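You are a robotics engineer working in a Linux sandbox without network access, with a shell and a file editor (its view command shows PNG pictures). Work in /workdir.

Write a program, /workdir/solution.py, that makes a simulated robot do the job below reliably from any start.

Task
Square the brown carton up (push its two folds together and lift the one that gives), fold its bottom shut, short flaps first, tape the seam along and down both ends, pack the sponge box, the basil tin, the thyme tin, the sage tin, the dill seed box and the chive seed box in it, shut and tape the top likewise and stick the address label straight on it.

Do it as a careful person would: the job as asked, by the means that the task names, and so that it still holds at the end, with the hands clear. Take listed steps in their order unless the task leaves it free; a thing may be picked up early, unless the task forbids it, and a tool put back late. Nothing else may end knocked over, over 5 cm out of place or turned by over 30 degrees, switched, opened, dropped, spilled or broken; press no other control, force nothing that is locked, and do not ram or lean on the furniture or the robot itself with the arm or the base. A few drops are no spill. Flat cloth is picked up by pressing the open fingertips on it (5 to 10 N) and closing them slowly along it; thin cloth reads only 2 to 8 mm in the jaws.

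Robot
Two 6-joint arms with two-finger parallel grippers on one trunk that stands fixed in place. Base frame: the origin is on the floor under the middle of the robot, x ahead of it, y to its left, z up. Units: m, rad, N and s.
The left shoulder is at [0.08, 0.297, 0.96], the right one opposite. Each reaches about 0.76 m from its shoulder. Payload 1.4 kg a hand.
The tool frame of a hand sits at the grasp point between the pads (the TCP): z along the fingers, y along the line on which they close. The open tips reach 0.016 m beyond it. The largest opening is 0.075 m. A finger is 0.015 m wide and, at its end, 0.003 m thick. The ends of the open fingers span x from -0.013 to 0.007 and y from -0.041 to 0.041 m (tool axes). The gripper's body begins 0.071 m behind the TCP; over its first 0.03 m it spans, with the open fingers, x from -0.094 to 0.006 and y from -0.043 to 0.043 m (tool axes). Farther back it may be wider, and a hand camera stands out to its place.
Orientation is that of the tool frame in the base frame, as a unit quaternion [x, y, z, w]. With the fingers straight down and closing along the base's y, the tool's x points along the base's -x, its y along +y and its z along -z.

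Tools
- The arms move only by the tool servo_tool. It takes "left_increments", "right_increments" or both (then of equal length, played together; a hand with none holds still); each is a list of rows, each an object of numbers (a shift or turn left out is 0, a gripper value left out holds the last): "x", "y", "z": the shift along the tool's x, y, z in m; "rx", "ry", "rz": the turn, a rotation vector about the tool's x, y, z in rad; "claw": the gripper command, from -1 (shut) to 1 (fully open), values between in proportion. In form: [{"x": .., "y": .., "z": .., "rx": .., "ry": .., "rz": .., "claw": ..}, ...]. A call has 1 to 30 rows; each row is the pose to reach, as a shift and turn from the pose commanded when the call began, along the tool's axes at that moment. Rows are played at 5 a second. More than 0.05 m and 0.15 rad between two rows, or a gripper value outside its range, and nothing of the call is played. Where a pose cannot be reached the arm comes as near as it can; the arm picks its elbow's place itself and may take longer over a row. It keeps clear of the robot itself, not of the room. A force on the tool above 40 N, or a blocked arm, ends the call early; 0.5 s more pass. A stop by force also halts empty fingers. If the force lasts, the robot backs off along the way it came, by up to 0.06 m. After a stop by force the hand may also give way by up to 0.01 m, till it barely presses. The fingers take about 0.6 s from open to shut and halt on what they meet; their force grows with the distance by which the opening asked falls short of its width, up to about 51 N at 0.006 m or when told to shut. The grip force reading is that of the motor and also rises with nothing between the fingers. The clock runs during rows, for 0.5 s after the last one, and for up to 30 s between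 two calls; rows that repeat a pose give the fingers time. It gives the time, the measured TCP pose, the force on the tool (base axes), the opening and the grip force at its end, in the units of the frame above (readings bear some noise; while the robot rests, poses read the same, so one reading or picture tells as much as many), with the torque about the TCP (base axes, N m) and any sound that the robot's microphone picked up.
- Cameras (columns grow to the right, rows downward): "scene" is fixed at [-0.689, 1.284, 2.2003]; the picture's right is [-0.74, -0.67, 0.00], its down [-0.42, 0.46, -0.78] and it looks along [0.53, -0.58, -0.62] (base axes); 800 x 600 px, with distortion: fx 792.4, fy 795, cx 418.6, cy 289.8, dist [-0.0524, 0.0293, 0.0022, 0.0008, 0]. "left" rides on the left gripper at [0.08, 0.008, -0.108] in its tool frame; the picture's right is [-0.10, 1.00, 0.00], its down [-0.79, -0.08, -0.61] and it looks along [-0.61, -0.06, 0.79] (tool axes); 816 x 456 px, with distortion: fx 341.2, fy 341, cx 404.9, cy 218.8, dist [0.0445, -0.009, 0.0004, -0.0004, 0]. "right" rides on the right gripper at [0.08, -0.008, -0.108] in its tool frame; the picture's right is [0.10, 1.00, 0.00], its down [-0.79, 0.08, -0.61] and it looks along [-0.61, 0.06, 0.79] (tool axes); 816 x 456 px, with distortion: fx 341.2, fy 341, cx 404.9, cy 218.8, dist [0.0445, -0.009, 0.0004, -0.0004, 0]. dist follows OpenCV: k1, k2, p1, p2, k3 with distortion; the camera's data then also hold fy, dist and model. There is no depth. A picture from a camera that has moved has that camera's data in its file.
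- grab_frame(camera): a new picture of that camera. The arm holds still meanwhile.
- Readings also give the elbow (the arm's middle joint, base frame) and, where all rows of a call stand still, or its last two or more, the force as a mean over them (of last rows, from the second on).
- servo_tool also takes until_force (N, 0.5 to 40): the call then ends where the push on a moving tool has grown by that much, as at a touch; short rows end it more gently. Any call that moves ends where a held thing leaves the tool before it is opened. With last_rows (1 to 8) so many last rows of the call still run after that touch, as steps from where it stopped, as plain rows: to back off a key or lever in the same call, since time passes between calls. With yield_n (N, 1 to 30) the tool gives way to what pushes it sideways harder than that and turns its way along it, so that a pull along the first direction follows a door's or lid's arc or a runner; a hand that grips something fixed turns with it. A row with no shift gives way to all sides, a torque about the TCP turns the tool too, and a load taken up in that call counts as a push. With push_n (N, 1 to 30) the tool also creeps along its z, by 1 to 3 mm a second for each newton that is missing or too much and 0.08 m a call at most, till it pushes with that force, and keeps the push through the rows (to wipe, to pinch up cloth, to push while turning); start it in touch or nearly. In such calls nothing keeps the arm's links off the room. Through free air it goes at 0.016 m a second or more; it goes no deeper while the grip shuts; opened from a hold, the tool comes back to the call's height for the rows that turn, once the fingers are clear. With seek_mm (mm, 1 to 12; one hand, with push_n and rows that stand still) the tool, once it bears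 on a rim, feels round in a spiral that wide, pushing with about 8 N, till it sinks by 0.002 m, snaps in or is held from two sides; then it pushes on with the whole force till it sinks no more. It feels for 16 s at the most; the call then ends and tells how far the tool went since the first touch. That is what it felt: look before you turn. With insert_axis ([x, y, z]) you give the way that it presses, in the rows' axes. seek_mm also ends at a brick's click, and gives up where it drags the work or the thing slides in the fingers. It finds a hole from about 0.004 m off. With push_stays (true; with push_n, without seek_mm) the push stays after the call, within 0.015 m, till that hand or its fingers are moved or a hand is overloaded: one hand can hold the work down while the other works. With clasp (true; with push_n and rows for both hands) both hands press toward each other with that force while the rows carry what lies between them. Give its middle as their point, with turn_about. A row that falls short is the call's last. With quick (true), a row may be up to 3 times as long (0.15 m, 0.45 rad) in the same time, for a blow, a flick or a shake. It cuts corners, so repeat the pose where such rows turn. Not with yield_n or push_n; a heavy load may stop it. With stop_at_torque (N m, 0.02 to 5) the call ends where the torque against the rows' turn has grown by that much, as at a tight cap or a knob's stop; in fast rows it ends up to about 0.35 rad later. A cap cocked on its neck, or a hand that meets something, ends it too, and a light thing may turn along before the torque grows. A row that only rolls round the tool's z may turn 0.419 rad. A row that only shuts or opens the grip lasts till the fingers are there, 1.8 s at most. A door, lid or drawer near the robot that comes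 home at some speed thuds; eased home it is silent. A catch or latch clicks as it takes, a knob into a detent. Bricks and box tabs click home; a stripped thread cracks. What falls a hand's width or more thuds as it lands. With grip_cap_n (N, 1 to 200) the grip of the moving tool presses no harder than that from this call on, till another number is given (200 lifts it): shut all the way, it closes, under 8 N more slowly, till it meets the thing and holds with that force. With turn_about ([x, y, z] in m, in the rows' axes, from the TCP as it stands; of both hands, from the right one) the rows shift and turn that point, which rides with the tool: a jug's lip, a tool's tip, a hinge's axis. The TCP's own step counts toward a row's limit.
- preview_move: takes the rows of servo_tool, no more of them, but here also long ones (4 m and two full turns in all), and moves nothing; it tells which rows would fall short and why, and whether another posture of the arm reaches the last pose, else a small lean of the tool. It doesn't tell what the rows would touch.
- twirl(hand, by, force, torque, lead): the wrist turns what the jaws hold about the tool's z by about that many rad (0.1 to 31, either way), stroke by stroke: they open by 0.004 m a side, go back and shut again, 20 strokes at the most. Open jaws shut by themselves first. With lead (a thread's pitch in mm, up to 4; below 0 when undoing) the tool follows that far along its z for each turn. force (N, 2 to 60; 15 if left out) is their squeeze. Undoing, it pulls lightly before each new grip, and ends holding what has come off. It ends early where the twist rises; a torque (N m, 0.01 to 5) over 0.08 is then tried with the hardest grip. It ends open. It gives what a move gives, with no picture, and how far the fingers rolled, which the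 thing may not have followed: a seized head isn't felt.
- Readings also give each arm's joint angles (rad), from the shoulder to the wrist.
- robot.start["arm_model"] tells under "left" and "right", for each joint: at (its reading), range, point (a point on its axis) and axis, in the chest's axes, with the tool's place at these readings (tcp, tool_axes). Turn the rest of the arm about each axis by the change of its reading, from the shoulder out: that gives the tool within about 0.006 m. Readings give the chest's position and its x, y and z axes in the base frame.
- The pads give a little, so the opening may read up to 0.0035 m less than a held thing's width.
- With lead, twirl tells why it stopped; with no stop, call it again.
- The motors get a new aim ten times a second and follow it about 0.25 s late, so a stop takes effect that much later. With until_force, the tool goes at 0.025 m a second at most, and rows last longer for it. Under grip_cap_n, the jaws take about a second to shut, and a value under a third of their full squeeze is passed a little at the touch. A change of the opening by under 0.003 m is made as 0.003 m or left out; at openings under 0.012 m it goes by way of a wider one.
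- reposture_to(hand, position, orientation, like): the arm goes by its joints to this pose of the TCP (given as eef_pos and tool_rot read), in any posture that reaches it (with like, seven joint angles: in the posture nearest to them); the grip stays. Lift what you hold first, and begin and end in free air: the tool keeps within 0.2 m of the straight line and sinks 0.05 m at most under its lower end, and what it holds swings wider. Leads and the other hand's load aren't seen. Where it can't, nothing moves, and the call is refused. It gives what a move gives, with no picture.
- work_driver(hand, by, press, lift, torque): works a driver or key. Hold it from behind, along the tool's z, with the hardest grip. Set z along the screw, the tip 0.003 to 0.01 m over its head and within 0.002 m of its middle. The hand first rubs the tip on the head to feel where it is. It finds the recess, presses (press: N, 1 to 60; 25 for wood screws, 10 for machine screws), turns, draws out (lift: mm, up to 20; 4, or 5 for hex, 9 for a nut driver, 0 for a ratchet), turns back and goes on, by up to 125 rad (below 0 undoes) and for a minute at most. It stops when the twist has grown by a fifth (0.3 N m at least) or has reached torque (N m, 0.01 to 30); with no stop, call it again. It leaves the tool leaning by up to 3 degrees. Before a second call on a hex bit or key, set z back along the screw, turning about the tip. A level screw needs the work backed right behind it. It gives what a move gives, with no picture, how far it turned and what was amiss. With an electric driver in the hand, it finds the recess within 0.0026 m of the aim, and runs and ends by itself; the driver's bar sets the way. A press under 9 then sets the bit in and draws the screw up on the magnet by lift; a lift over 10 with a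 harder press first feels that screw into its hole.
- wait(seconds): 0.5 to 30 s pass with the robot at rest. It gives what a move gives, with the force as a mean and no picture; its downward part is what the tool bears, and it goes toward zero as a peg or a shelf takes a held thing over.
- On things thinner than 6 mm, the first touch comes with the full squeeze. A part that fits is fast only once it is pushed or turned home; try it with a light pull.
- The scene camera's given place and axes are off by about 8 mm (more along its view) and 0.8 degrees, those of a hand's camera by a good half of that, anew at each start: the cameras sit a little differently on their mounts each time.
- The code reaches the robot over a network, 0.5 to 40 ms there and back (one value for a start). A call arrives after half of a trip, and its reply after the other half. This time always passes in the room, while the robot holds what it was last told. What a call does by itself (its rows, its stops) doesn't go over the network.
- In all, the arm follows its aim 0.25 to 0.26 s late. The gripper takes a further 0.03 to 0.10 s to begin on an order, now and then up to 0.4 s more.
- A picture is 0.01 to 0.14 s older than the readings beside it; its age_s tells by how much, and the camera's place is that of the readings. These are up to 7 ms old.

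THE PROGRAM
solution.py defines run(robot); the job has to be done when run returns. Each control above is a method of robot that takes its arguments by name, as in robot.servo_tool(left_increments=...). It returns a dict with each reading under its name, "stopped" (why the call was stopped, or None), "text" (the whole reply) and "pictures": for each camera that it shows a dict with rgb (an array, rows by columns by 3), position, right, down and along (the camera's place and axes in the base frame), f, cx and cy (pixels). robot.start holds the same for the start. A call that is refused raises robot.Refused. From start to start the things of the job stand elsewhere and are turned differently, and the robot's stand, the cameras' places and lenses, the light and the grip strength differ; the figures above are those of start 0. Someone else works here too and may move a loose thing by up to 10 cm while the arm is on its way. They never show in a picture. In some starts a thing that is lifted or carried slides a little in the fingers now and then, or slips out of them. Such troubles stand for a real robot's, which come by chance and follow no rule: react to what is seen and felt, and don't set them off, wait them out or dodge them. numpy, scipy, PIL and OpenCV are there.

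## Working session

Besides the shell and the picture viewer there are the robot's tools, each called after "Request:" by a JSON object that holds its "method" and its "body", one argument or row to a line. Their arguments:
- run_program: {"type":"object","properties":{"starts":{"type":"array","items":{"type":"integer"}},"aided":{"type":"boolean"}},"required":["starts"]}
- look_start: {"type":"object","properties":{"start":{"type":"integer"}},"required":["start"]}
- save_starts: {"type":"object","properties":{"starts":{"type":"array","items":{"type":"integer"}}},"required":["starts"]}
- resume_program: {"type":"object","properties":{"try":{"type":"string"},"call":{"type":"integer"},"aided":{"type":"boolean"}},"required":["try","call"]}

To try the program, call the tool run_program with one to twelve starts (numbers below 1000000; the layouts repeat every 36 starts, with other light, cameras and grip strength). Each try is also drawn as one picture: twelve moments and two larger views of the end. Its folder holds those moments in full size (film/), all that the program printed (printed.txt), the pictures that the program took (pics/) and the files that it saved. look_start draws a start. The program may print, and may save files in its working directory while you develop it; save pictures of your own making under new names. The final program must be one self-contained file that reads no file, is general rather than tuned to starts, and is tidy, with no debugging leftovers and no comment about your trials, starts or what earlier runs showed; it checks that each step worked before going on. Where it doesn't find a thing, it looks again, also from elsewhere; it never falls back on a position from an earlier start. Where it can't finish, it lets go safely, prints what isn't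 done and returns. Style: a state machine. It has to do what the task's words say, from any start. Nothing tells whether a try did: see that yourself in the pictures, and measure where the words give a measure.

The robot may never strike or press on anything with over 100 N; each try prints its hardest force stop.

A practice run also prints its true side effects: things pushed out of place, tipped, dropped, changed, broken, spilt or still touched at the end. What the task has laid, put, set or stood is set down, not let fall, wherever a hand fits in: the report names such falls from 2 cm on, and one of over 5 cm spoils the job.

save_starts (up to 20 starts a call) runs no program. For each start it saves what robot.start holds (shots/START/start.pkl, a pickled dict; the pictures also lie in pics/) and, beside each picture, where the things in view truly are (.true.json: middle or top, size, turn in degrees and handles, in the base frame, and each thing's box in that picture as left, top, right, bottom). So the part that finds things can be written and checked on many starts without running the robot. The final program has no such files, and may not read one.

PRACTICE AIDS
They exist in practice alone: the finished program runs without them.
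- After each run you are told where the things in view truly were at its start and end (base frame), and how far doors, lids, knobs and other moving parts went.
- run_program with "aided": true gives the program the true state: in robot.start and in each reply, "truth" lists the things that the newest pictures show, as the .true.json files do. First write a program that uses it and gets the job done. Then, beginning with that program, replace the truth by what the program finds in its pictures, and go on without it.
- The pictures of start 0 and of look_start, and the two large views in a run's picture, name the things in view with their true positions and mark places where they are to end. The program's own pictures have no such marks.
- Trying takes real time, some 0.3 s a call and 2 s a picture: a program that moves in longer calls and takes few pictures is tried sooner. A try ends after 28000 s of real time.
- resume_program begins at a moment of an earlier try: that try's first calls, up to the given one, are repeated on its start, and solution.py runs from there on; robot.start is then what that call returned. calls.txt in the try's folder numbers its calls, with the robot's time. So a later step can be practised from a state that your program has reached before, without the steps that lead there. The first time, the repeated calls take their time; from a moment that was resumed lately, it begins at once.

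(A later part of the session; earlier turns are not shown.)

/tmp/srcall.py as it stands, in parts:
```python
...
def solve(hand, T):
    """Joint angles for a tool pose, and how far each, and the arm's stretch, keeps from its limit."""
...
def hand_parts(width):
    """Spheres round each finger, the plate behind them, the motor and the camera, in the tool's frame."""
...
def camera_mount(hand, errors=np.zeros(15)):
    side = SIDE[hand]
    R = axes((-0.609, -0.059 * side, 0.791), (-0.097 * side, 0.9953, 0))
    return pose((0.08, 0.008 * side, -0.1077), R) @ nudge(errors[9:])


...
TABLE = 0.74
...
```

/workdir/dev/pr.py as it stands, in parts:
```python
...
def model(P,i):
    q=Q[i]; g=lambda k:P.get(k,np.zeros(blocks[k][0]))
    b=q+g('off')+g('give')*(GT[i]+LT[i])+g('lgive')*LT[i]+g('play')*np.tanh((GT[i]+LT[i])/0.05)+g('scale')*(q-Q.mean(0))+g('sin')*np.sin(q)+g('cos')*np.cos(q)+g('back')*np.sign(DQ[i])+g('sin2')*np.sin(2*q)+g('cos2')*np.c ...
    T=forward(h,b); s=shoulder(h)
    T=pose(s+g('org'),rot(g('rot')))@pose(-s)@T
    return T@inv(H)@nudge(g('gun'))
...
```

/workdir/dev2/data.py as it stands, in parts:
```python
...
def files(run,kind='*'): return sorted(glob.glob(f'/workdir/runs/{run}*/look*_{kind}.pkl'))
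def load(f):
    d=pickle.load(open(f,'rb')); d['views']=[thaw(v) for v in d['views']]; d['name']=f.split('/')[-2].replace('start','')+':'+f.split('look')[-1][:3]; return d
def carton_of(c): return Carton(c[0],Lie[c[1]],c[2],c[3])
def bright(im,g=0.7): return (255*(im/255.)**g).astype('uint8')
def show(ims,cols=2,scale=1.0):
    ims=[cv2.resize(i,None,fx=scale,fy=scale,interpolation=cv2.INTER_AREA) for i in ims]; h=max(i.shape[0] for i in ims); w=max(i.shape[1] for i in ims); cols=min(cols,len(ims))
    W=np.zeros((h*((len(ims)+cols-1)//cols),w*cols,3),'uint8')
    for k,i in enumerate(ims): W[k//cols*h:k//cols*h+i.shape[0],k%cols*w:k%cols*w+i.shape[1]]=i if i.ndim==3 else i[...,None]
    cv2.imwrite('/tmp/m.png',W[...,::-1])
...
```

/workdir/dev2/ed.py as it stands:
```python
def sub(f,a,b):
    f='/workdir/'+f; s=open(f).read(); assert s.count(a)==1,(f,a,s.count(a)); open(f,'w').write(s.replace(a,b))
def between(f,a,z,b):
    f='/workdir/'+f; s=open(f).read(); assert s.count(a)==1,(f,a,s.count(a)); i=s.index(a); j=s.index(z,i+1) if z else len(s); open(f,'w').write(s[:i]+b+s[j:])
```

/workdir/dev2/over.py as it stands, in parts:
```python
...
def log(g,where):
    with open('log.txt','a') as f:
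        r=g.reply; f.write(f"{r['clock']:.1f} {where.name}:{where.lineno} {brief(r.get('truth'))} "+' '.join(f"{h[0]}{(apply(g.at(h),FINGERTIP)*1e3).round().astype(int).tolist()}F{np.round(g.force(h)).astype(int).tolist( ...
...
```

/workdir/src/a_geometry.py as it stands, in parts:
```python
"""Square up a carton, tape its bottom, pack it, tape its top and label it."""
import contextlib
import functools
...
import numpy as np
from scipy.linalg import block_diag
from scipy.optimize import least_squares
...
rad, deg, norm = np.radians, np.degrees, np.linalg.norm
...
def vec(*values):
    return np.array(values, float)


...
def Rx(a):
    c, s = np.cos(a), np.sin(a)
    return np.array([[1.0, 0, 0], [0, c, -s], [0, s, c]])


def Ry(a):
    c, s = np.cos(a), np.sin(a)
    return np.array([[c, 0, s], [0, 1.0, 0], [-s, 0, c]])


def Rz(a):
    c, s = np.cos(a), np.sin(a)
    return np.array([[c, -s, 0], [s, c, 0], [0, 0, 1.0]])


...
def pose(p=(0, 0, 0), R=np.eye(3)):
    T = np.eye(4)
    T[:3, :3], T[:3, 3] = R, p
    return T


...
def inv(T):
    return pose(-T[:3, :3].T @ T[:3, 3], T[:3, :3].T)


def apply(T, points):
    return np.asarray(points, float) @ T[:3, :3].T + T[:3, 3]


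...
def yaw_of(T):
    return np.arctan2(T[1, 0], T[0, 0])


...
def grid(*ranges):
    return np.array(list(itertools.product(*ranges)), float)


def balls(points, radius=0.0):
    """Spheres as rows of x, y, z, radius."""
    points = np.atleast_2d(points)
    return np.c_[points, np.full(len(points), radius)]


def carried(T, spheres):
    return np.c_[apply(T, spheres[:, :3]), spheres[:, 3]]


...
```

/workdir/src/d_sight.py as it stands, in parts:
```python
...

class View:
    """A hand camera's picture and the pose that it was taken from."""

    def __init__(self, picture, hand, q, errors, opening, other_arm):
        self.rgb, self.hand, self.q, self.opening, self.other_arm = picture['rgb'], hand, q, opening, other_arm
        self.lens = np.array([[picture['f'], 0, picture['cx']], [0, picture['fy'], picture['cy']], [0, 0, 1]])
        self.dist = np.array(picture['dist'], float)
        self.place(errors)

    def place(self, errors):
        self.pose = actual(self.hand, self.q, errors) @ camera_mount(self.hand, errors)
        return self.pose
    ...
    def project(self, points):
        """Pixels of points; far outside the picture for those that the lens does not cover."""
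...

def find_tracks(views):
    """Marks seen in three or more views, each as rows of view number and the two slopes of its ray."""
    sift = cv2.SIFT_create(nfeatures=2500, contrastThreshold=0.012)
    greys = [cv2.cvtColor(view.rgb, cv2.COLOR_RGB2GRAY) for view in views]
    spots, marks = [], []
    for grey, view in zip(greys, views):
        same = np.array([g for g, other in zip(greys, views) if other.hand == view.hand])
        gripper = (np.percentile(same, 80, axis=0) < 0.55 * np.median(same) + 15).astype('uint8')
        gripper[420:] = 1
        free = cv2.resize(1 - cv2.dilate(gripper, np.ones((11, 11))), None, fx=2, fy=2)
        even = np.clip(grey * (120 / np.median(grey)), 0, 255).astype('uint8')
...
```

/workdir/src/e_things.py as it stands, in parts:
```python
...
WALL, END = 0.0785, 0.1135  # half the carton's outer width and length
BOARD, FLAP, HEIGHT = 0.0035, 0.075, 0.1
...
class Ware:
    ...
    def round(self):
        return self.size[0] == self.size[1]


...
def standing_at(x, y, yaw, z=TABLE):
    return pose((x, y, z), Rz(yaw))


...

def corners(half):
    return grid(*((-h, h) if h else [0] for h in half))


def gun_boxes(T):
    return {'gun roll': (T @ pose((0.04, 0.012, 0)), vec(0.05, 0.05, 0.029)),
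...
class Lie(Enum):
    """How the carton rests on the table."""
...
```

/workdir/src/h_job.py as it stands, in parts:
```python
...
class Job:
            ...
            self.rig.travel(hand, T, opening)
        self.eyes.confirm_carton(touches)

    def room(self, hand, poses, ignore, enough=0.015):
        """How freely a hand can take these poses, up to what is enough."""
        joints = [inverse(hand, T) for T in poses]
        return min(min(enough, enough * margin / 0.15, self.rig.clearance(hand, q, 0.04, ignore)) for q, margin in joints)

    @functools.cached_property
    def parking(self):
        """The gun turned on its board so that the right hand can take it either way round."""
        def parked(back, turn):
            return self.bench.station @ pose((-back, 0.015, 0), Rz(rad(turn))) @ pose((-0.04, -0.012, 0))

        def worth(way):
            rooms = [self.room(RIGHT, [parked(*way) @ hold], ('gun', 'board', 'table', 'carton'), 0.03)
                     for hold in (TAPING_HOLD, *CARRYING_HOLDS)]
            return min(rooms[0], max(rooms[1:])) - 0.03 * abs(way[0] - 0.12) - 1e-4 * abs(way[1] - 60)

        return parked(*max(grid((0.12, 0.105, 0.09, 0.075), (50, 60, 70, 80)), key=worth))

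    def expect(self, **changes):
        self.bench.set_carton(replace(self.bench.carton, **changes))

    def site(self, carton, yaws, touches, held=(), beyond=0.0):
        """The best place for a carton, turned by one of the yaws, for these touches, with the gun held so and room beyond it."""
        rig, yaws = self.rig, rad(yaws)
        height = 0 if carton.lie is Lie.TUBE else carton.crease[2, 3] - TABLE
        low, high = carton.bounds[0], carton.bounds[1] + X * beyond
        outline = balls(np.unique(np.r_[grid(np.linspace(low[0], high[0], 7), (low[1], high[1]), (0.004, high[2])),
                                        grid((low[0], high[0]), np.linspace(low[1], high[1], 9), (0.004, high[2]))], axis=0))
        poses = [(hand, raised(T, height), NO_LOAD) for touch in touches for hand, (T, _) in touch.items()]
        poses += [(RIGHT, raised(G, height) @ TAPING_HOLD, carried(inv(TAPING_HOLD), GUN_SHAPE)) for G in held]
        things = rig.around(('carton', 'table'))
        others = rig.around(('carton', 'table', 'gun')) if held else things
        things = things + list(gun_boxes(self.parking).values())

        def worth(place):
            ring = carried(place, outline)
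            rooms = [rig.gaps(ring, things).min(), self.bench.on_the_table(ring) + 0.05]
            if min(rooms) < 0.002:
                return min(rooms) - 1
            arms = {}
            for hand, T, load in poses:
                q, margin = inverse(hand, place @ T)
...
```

```bash
cd /workdir; cat > /tmp/e.py <<'E'
from ed import *
sub('src/d_sight.py','''class View:
''','''BINS = 12  # directions of edges that are told apart


def edge_filter(angle, width):
    y, x = np.mgrid[-7:8, -7:8]
    across, along = x * np.cos(angle) + y * np.sin(angle), y * np.cos(angle) - x * np.sin(angle)
    kernel = across * np.exp(-0.5 * ((across / width) ** 2 + (along / 2.6) ** 2))
    return (kernel / (kernel * across).sum()).astype('float32')


def sharp_edges(rgb):
    """For each direction, the pixels on a sharp edge; the wood's grain and shadows are too soft to count."""
    tones = np.log(rgb.astype('float32') + 15) @ np.float32([[0.3, 1, 0.5], [0.5, -1, 0.5], [0.2, 0, -1]])
    angles = np.arange(BINS) * np.pi / BINS
    fine, soft = (np.array([norm(cv2.filter2D(tones, -1, edge_filter(a, width)), axis=2) for a in angles]) for width in (1, 2.6))
    sharp = fine - 0.9 * soft > 1.2 * cv2.blur(fine.min(0), (41, 41))
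    facing = fine > 0.85 * fine.max(0)
    found = []
    for angle, strength, candidates in zip(angles, fine, sharp & facing):
        beside = [cv2.warpAffine(strength, np.float32([[1, 0, side * np.cos(angle)], [0, 1, side * np.sin(angle)]]), strength.shape[::-1])
                  for side in (-1, 1)]
        _, labels, stats, _ = cv2.connectedComponentsWithStats((candidates & (strength >= np.maximum(*beside))).astype('uint8'))
        found.append((stats[:, cv2.CC_STAT_AREA] >= 6)[labels] & (labels > 0))
    return found


class View:
''')
sub('src/d_sight.py','''        self.place(errors)

''','''        self.place(errors)
        self.maps = {}

''')
sub('src/d_sight.py','''

def find_tracks(''','''
    @functools.cached_property
    def free(self):
        """The pixels that the robot does not hide."""
        mask, tool = np.ones(self.rgb.shape[:2], 'uint8'), self.pose @ inv(camera_mount(self.hand))
        rim = np.r_[np.eye(3), -np.eye(3), corners((0.58,) * 3)]
        for part in [carried(tool, part) for part in hand_parts(round(self.opening, 3))[:3]] + self.other_arm:
            local = apply(inv(self.pose), (part[:, None, :3] + (part[:, None, 3:] + 0.002) * rim).reshape(-1, 3))
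            local = local[local[:, 2] > 0.01]
            if len(local):
                pixels = local[:, :2] / local[:, 2:] * self.lens.diagonal()[:2] * 1.01 + self.lens[:2, 2]
                cv2.fillConvexPoly(mask, cv2.convexHull(pixels.astype('int32')), 0)
        return cv2.erode(mask, np.ones((7, 7)), borderValue=0) > 0

    @functools.cached_property
    def edge_distance(self):
        """For each direction, how far a pixel is from an edge, in quarter pixels."""
        maps = [cv2.distanceTransform((~(edges & self.free)).astype('uint8'), cv2.DIST_L2, 3) for edges in sharp_edges(self.rgb)]
        return np.minimum(4 * np.array(maps), 255).astype('uint8')

    def evidence(self, width):
        """For each direction, how much nearer than by chance a pixel is to an edge, in hundredths."""
        if width not in self.maps:
            nearness = (100 * np.exp(-0.5 * (np.arange(256) / 4 / width) ** 2)).astype('float32')
            self.maps[width] = np.array([(near - cv2.blur(near, (51, 51))) * self.free for near in nearness[self.edge_distance]], 'int8')
        return self.maps[width]


def find_tracks(''')
sub('src/e_things.py','''def corners(half):
    return grid(*((-h, h) if h else [0] for h in half))


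''','')
sub('src/a_geometry.py','''def balls(''','''def corners(half):
    return grid(*((-h, h) if h else [0] for h in half))


def balls(''')
E
dev2/py /tmp/e.py; cat > src/e_zmodels.py <<'E'
# ------------------------------------------------------------------ fitting shapes to pictures
# A shape is a list of convex solids and their poses, in a frame that stands on the table.

class Solid:
    """An upright prism: the planes of its faces, and points along its edges with the step from one to the next."""

    def __init__(self, outline, half_height):
        low, high = (np.c_[outline, np.full(len(outline), z)] for z in (-half_height, half_height))
        self.planes = np.unique(ConvexHull(np.r_[low, high]).equations.round(6), axis=0)
        points, steps = [], []
        for a, b in zip(np.r_[low, high, low], np.r_[np.roll(low, 1, 0), np.roll(high, 1, 0), high]):
            count = round(norm(b - a) / 0.008)
            points += [a + (b - a) * (k + 0.5) / count for k in range(count)]
            steps += [(b - a) / max(count, 1)] * count
        self.points, self.steps = np.array(points), np.array(steps)


@functools.lru_cache(maxsize=None)
def block(x, y, z):
    return Solid(vec((-x, -y), (x, -y), (x, y), (-x, y)), z)


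@functools.lru_cache(maxsize=None)
def drum(radius, z):
    angles = np.linspace(0, 2 * np.pi, min(32, int(radius / 0.0008)), endpoint=False)
    return Solid(radius * np.c_[np.cos(angles), np.sin(angles)], z)


def first_hits(shape, eye, rays):
    """At which multiple of its length each ray meets the shape or the table, and the surface's normal there."""
    depth, normals = np.where(rays[:, 2] < 0, (TABLE - 0.001 - eye[2]) / np.minimum(rays[:, 2], -1e-9), 1e9), np.tile(Z, (len(rays), 1))
    for solid, T in shape:
        faces = solid.planes[:, :3] @ T[:3, :3].T
        toward = rays @ faces.T
        crossing = -(faces @ (eye - T[:3, 3]) + solid.planes[:, 3]) / np.where(toward == 0, 1e-12, toward)
        entries = np.where(toward < 0, crossing, -np.inf)
        entry = entries.max(1)
        hit = (entry > 0) & (entry < depth) & (entry < np.where(toward < 0, np.inf, crossing).min(1))
        depth[hit], normals[hit] = entry[hit], faces[entries[hit].argmax(1)]
    return depth, normals


def edge_points(shape):
    """Points on the edges of a shape, and the next point after each."""
    return np.concatenate([apply(T, [solid.points, solid.points + solid.steps]) for solid, T in shape], axis=1)


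def showing(shape, points, view):
    """Which of these edge points a view shows as an edge."""
    eye = view.pose[:3, 3]
    rays = points[0] - eye
    length, aside = norm(rays, axis=1), np.cross(rays, points[1] - points[0])
    aside *= (1.2 / view.lens[0, 0] * length / (norm(aside, axis=1) + 1e-12))[:, None]
    seen = np.flatnonzero((1 - first_hits(shape, eye, rays)[0]) * length < 0.001)
    both = rays[seen] + aside[seen], rays[seen] - aside[seen]
    (depth, normals), (depth2, normals2) = (first_hits(shape, eye, side) for side in both)
    step = ((both[0] * depth[:, None] - both[1] * depth2[:, None]) * normals).sum(1)
    return seen[((normals * normals2).sum(1) < 0.9) | (np.abs(step) > 0.002)]


def in_picture(view, points):
    """Edge points' pixels, their edges' normals and direction numbers, and the length that each stands for."""
    pixels, ahead = view.project(points)
    along = ahead - pixels
    angle = np.arctan2(along[..., 0], -along[..., 1])
    return (pixels, np.stack([np.cos(angle), np.sin(angle)], -1), np.rint(angle * BINS / np.pi).astype(int) % BINS,
            np.minimum(norm(along, axis=-1), 12))


def lookup(maps, directions, pixels):
    column, row = (np.clip(np.rint(pixels[..., k]), 0, maps.shape[-1 - k] - 1).astype(int) for k in (0, 1))
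    return maps[directions, row, column]


class Fit:
    """A model, which is a function from values to a shape, laid over some views."""

    def __init__(self, model, values, views, only=slice(None)):
        self.model, self.values, self.views, self.only = model, np.array(values, float), views, only
        shape = model(self.values)
        self.points = edge_points(shape[only])
        self.seen = [showing(shape, self.points, view) for view in views]

    def support(self, points=None, width=1.3):
        """How many pixels of the model's edges the pictures bear out."""
        total, points = 0, self.points if points is None else points
        for view, seen in zip(self.views, self.seen):
            pixels, _, directions, lengths = in_picture(view, points[..., seen, :])
            total += (lookup(view.evidence(width), directions, pixels) * lengths).sum(-1) / 100
        return total

    @functools.cached_property
    def score(self):
        return self.support()

    @functools.cached_property
    def extent(self):
        """How many pixels of the model's edges are in sight."""
        sights = [in_picture(view, self.points[:, seen]) for view, seen in zip(self.views, self.seen)]
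        return sum(lookup(view.free[None], 0, sight[0]) @ sight[3] for view, sight in zip(self.views, sights))

    @property
    def share(self):
        return self.score / (self.extent + 50)

    def at(self, values):
        return Fit(self.model, values, self.views)

    def swept(self, reach, turn, count):
        """The likeliest places within reach for a model whose first values are x, y and yaw."""
        pivot = self.points[0].mean(0) * (1, 1, 0)
        size = norm((self.points[0] - pivot)[:, :2], axis=1).max()
        steps = [step * np.arange(-(span // step), span // step + 1) for span, step in ((reach, 0.007), (reach, 0.007), (turn, 0.01 / size))]
        shifts = grid(steps[0], steps[1], [0])
        few = copy.copy(self)
        used = np.unique(np.concatenate([seen[::3] for seen in self.seen]))
        few.seen = [np.flatnonzero(np.isin(used, seen[::3])) for seen in self.seen]
        turned = [(self.points[:, None, used] - pivot) @ Rz(a).T + pivot for a in steps[2]]
        scores = np.stack([few.support(points + shifts[:, None], 4) for points in turned], -1).reshape(tuple(map(len, steps)))
        peaks = np.argwhere(scores == maximum_filter(scores, 3))
        fits = []
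        for i, j, k in peaks[np.argsort(-scores[tuple(peaks.T)])[:count]]:
            place = Rz(steps[2][k]) @ (vec(*self.values[:2], 0) - pivot) + pivot
            fits.append(self.at([place[0] + steps[0][i], place[1] + steps[1][j], self.values[2] + steps[2][k], *self.values[3:]]))
        return fits

    def scanned(self, index, choices, only=slice(None)):
        """The fit with the best of these choices for one of its values, which moves only these solids."""
        ways = [np.r_[self.values[:index], choice, self.values[index + 1:]] for choice in choices]
        return self.at(max(ways, key=lambda values: Fit(self.model, values, self.views, only).support(width=2)))

    def polished(self, sizes, reaches=(7, 4, 3, 2)):
        """Draw the model's edges onto the nearest ones in the pictures; sizes tell how unsure the values are."""
        fit, sizes = self, np.array(sizes, float)
        for reach in reaches:
            moved = np.array([edge_points(self.model(fit.values + 0.01 * change))[0] for change in np.diag(sizes)])
            offsets, slopes, misses, weights = np.arange(-reach, reach + 0.1, 0.5), [], [], []
            for view, seen in zip(fit.views, fit.seen):
                pixels, normals, directions, lengths = in_picture(view, fit.points[:, seen])
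                distance = lookup(view.edge_distance, directions[:, None], pixels[:, None] + offsets[:, None] * normals[:, None])
                pull = (distance <= 2) * np.exp(-2 * (offsets / reach) ** 2)
                pull = pull * (np.abs(offsets - offsets[pull.argmax(1)][:, None]) <= 1)
                misses.append(pull @ offsets / (pull.sum(1) + 1e-9))
                weights.append(lengths / 30 * pull.any(1))
                slopes.append(((view.project(moved[:, seen]) - pixels) * normals).sum(-1).T / 0.01)
            slopes, misses, weights = map(np.concatenate, (slopes, misses, weights))
            change = np.zeros(len(sizes))
            for _ in range(5):
                weighted = slopes.T * weights / (1 + ((misses - slopes @ change) * 3 / reach) ** 2)
                change = np.linalg.solve(weighted @ slopes + np.eye(len(sizes)), weighted @ misses)
            fit = fit.at(fit.values + change * sizes)
        return fit


def best(fits):
    return max(fits, key=lambda fit: fit.score)


# The carton's body has z along its walls toward its bottom; its turn about y, and its middle's height, in each lie.
LIES = {Lie.TUBE: (-90, None), Lie.BOTTOM_UP: (0, 0.126), Lie.ON_SIDE: (90, WALL), Lie.UPRIGHT: (180, 0.0525)}


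def carton_shape(lie, values):
    """The four upper flaps, the walls and the other flaps, from x, y, yaw, the opening and the upper flaps' angles."""
    turn, height = LIES[lie]
    over = (WALL - BOARD) * vec(np.sin(values[3]), -np.cos(values[3]), 0)
    body = standing_at(*values[:3]) @ pose((0, over[1], BOARD + over[0]) if lie is Lie.TUBE else Z * height, Ry(rad(turn)))
    along = Y * (END - BOARD)
    ring = [over - along, over + along, along - over, -along - over]
    upper, others = [], []
    for k in (2, 1, 0, 3) if lie is Lie.UPRIGHT else range(4):
        a, b, short = ring[k], ring[(k + 1) % 4], k % 2
        wall = body @ pose((a + b) / 2, Rz(np.arctan2(*(b - a)[1::-1]) - np.pi / 2)) @ pose(X * BOARD / 2)
        half = (WALL if short else END) - BOARD
        others.append((block(BOARD / 2, half, 0.0505 - short * BOARD), wall))
        for top in (False, True):
            is_upper = top == (lie is Lie.UPRIGHT)
            shut = not top and lie in (Lie.ON_SIDE, Lie.UPRIGHT)
            angle = np.pi / 2 if shut else values[4 + len(upper)] if is_upper else 0
            hinge = wall @ pose(R=Rx(np.pi * top)) @ pose(Z * (0.0505 - short * BOARD), Ry(-angle))
            (upper if is_upper else others).append((block(BOARD / 2, half - 0.002, FLAP / 2), hinge @ pose(Z * FLAP / 2)))
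    return upper + others
E
sed -i 's/^import contextlib$/import contextlib\nimport copy/; s/^from scipy.linalg import block_diag$/from scipy.linalg import block_diag\nfrom scipy.ndimage import maximum_filter/' src/a_geometry.py
cat >> dev2/data.py <<'E'
def cvals(c): return np.r_[c.place[:2,3],yaw_of(c.place),c.opening,c.flaps]
def overlay(fit,k,edges=False,crop=True,zoom=1):
    v=fit.views[k]; im=bright(v.rgb).copy(); im[~v.free]//=2
    if edges: im[v.edge_distance.min(0)==0]=(0,0,255)
    px,n,b,l=in_picture(v,fit.points[:,fit.seen[k]]); ev=lookup(v.evidence(1.3),b,px); ok=lookup(v.free[None],0,px)
    im=cv2.resize(im,None,fx=zoom,fy=zoom,interpolation=cv2.INTER_CUBIC)
    for p,e in zip(px[ok],ev[ok]): cv2.circle(im,tuple((((p+.5)*zoom-.5)*8).round().astype(int)),8,(0,255,0) if e>30 else (255,0,0),-1,cv2.LINE_AA,3)
    if crop and ok.any():
        lo=np.maximum(px[ok].min(0)*zoom-15,0).astype(int); hi=(px[ok].max(0)*zoom+15).astype(int); im=im[lo[1]:hi[1],lo[0]:hi[0]]
    return np.ascontiguousarray(im)
SIZES=np.r_[0.01,0.01,0.05,0.03,[0.1]*4]
E
cat > /tmp/t1.py <<'E'
from data import *
ims=[]
for f,k in ((files('086_start5','carton')[0],1),(files('086_start5','carton')[2],0),(files('086_start5','carton')[4],1),(files('086_start2','carton')[5],0)):
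    d=load(f); c=carton_of(d['carton']); t=time.time(); fit=Fit(functools.partial(carton_shape,c.lie),cvals(c),d['views']); t1=time.time(); fit.score; t2=time.time(); p=fit.polished(SIZES); t3=time.time()
    print(d['name'],c.lie.name,fit.score.round(),p.score.round(),p.extent.round(),((p.values-fit.values)*np.r_[1e3,1e3,[57.3]*6]).round(1),np.diff([t,t1,t2,t3]))
    ims.append(overlay(p,k,True,zoom=1.5))
show(ims,2,1)
E
dev2/py /tmp/t1.py
```

```text
086_5:002 TUBE 420.0 1174.0 2902.0 [-2.8  1.  -0.2 -1.2 -2.  -1.2  6.2  6. ] [0.0189 2.4691 0.0625]
086_5:006 TUBE 630.0 904.0 2899.0 [-1.6 -0.8  0.5  0.1 -0.2 -2.4 -5.9  4.4] [0.0118 2.4541 0.0625]
086_5:010 BOTTOM_UP 1036.0 1651.0 4795.0 [-1.6  1.2 -0.   0.  -0.1  2.3 -0.  -0.7] [0.013  2.2852 0.0671]
086_2:013 BOTTOM_UP 1365.0 2089.0 5183.0 [-1.3  1.7  0.   0.3 -0.8  1.   0.3  2.5] [0.012  2.2765 0.0668]
```

View /tmp/m.png

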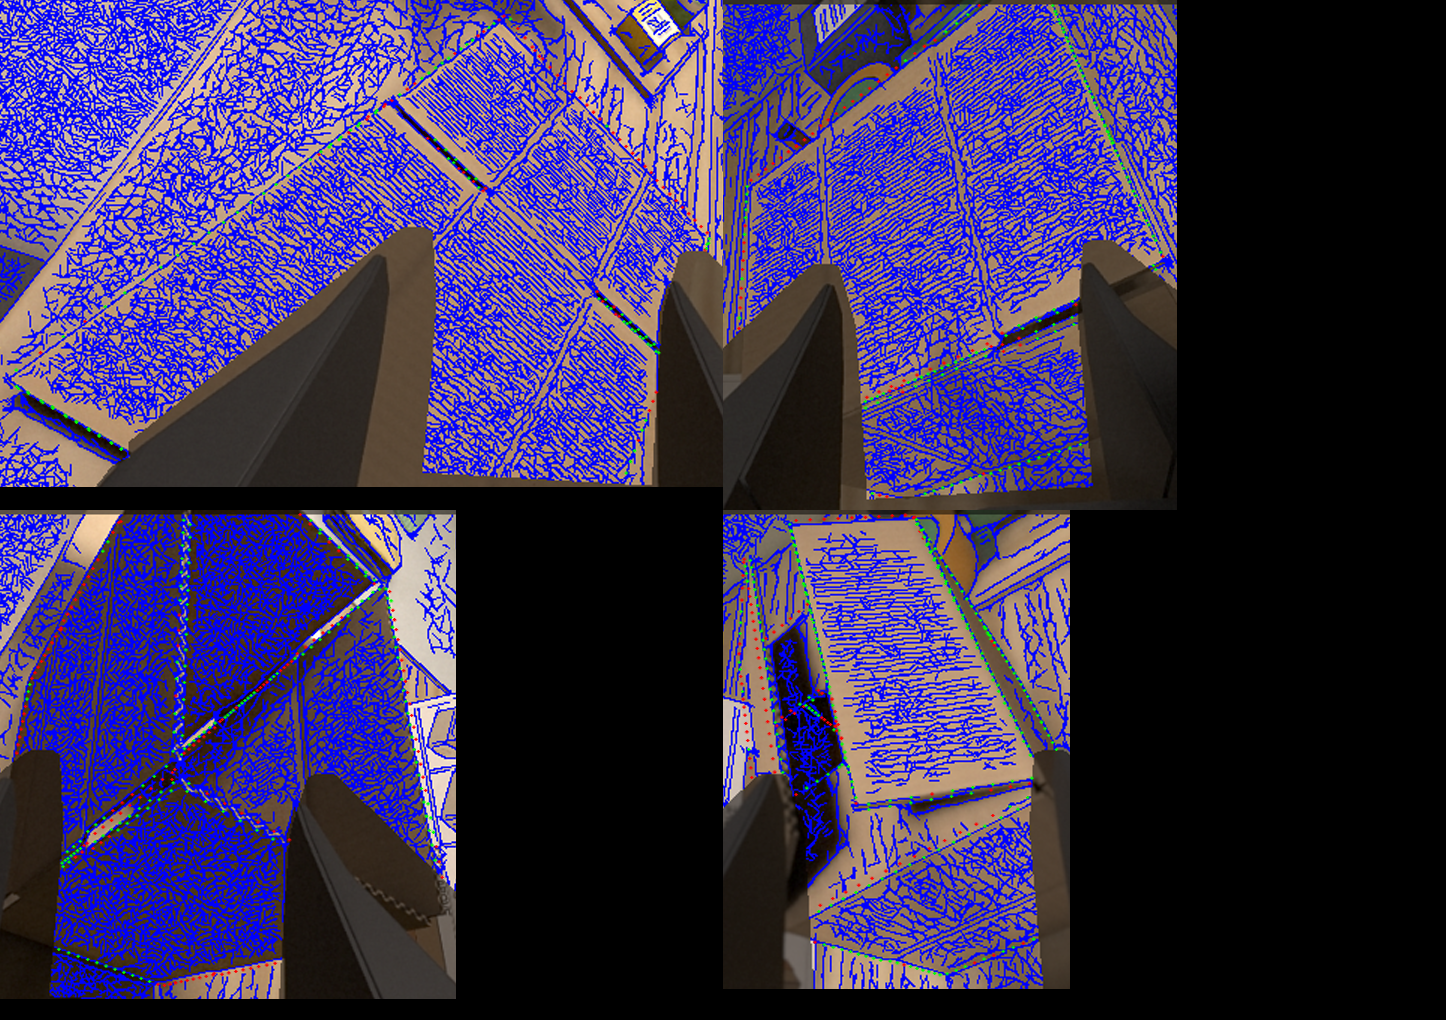

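```bash
cd /workdir; wc -l src/*.py dev2/*.py dev2/*.sh; ls runs | tail -12
```

```text
   137 src/a_geometry.py
   141 src/b_arms.py
   245 src/c_rig.py
   196 src/d_sight.py
   145 src/e_things.py
   182 src/e_zmodels.py
    74 src/f_eyes.py
   186 src/g_touches.py
   502 src/h_job.py
    37 dev2/data.py
     4 dev2/ed.py
     5 dev2/lab.py
    12 dev2/lk.py
   161 dev2/over.py
    10 dev2/t1.py
     6 dev2/x1.py
     3 dev2/x2.py
     3 dev2/x3.py
    14 dev2/x4.py
     7 dev2/x5.py
    15 dev2/x6.py
    22 dev2/x7.py
    20 dev2/x8.py
    21 dev2/x9.py
     4 dev2/fk.sh
     3 dev2/last.sh
     3 dev2/lg.sh
     2 dev2/mk.sh
  2160 total
081_start2
081_start3
081_start5
082_start0
083_start0
084_start0
085_start0
086_start2
086_start3
086_start5
086_start7
087_start0
```

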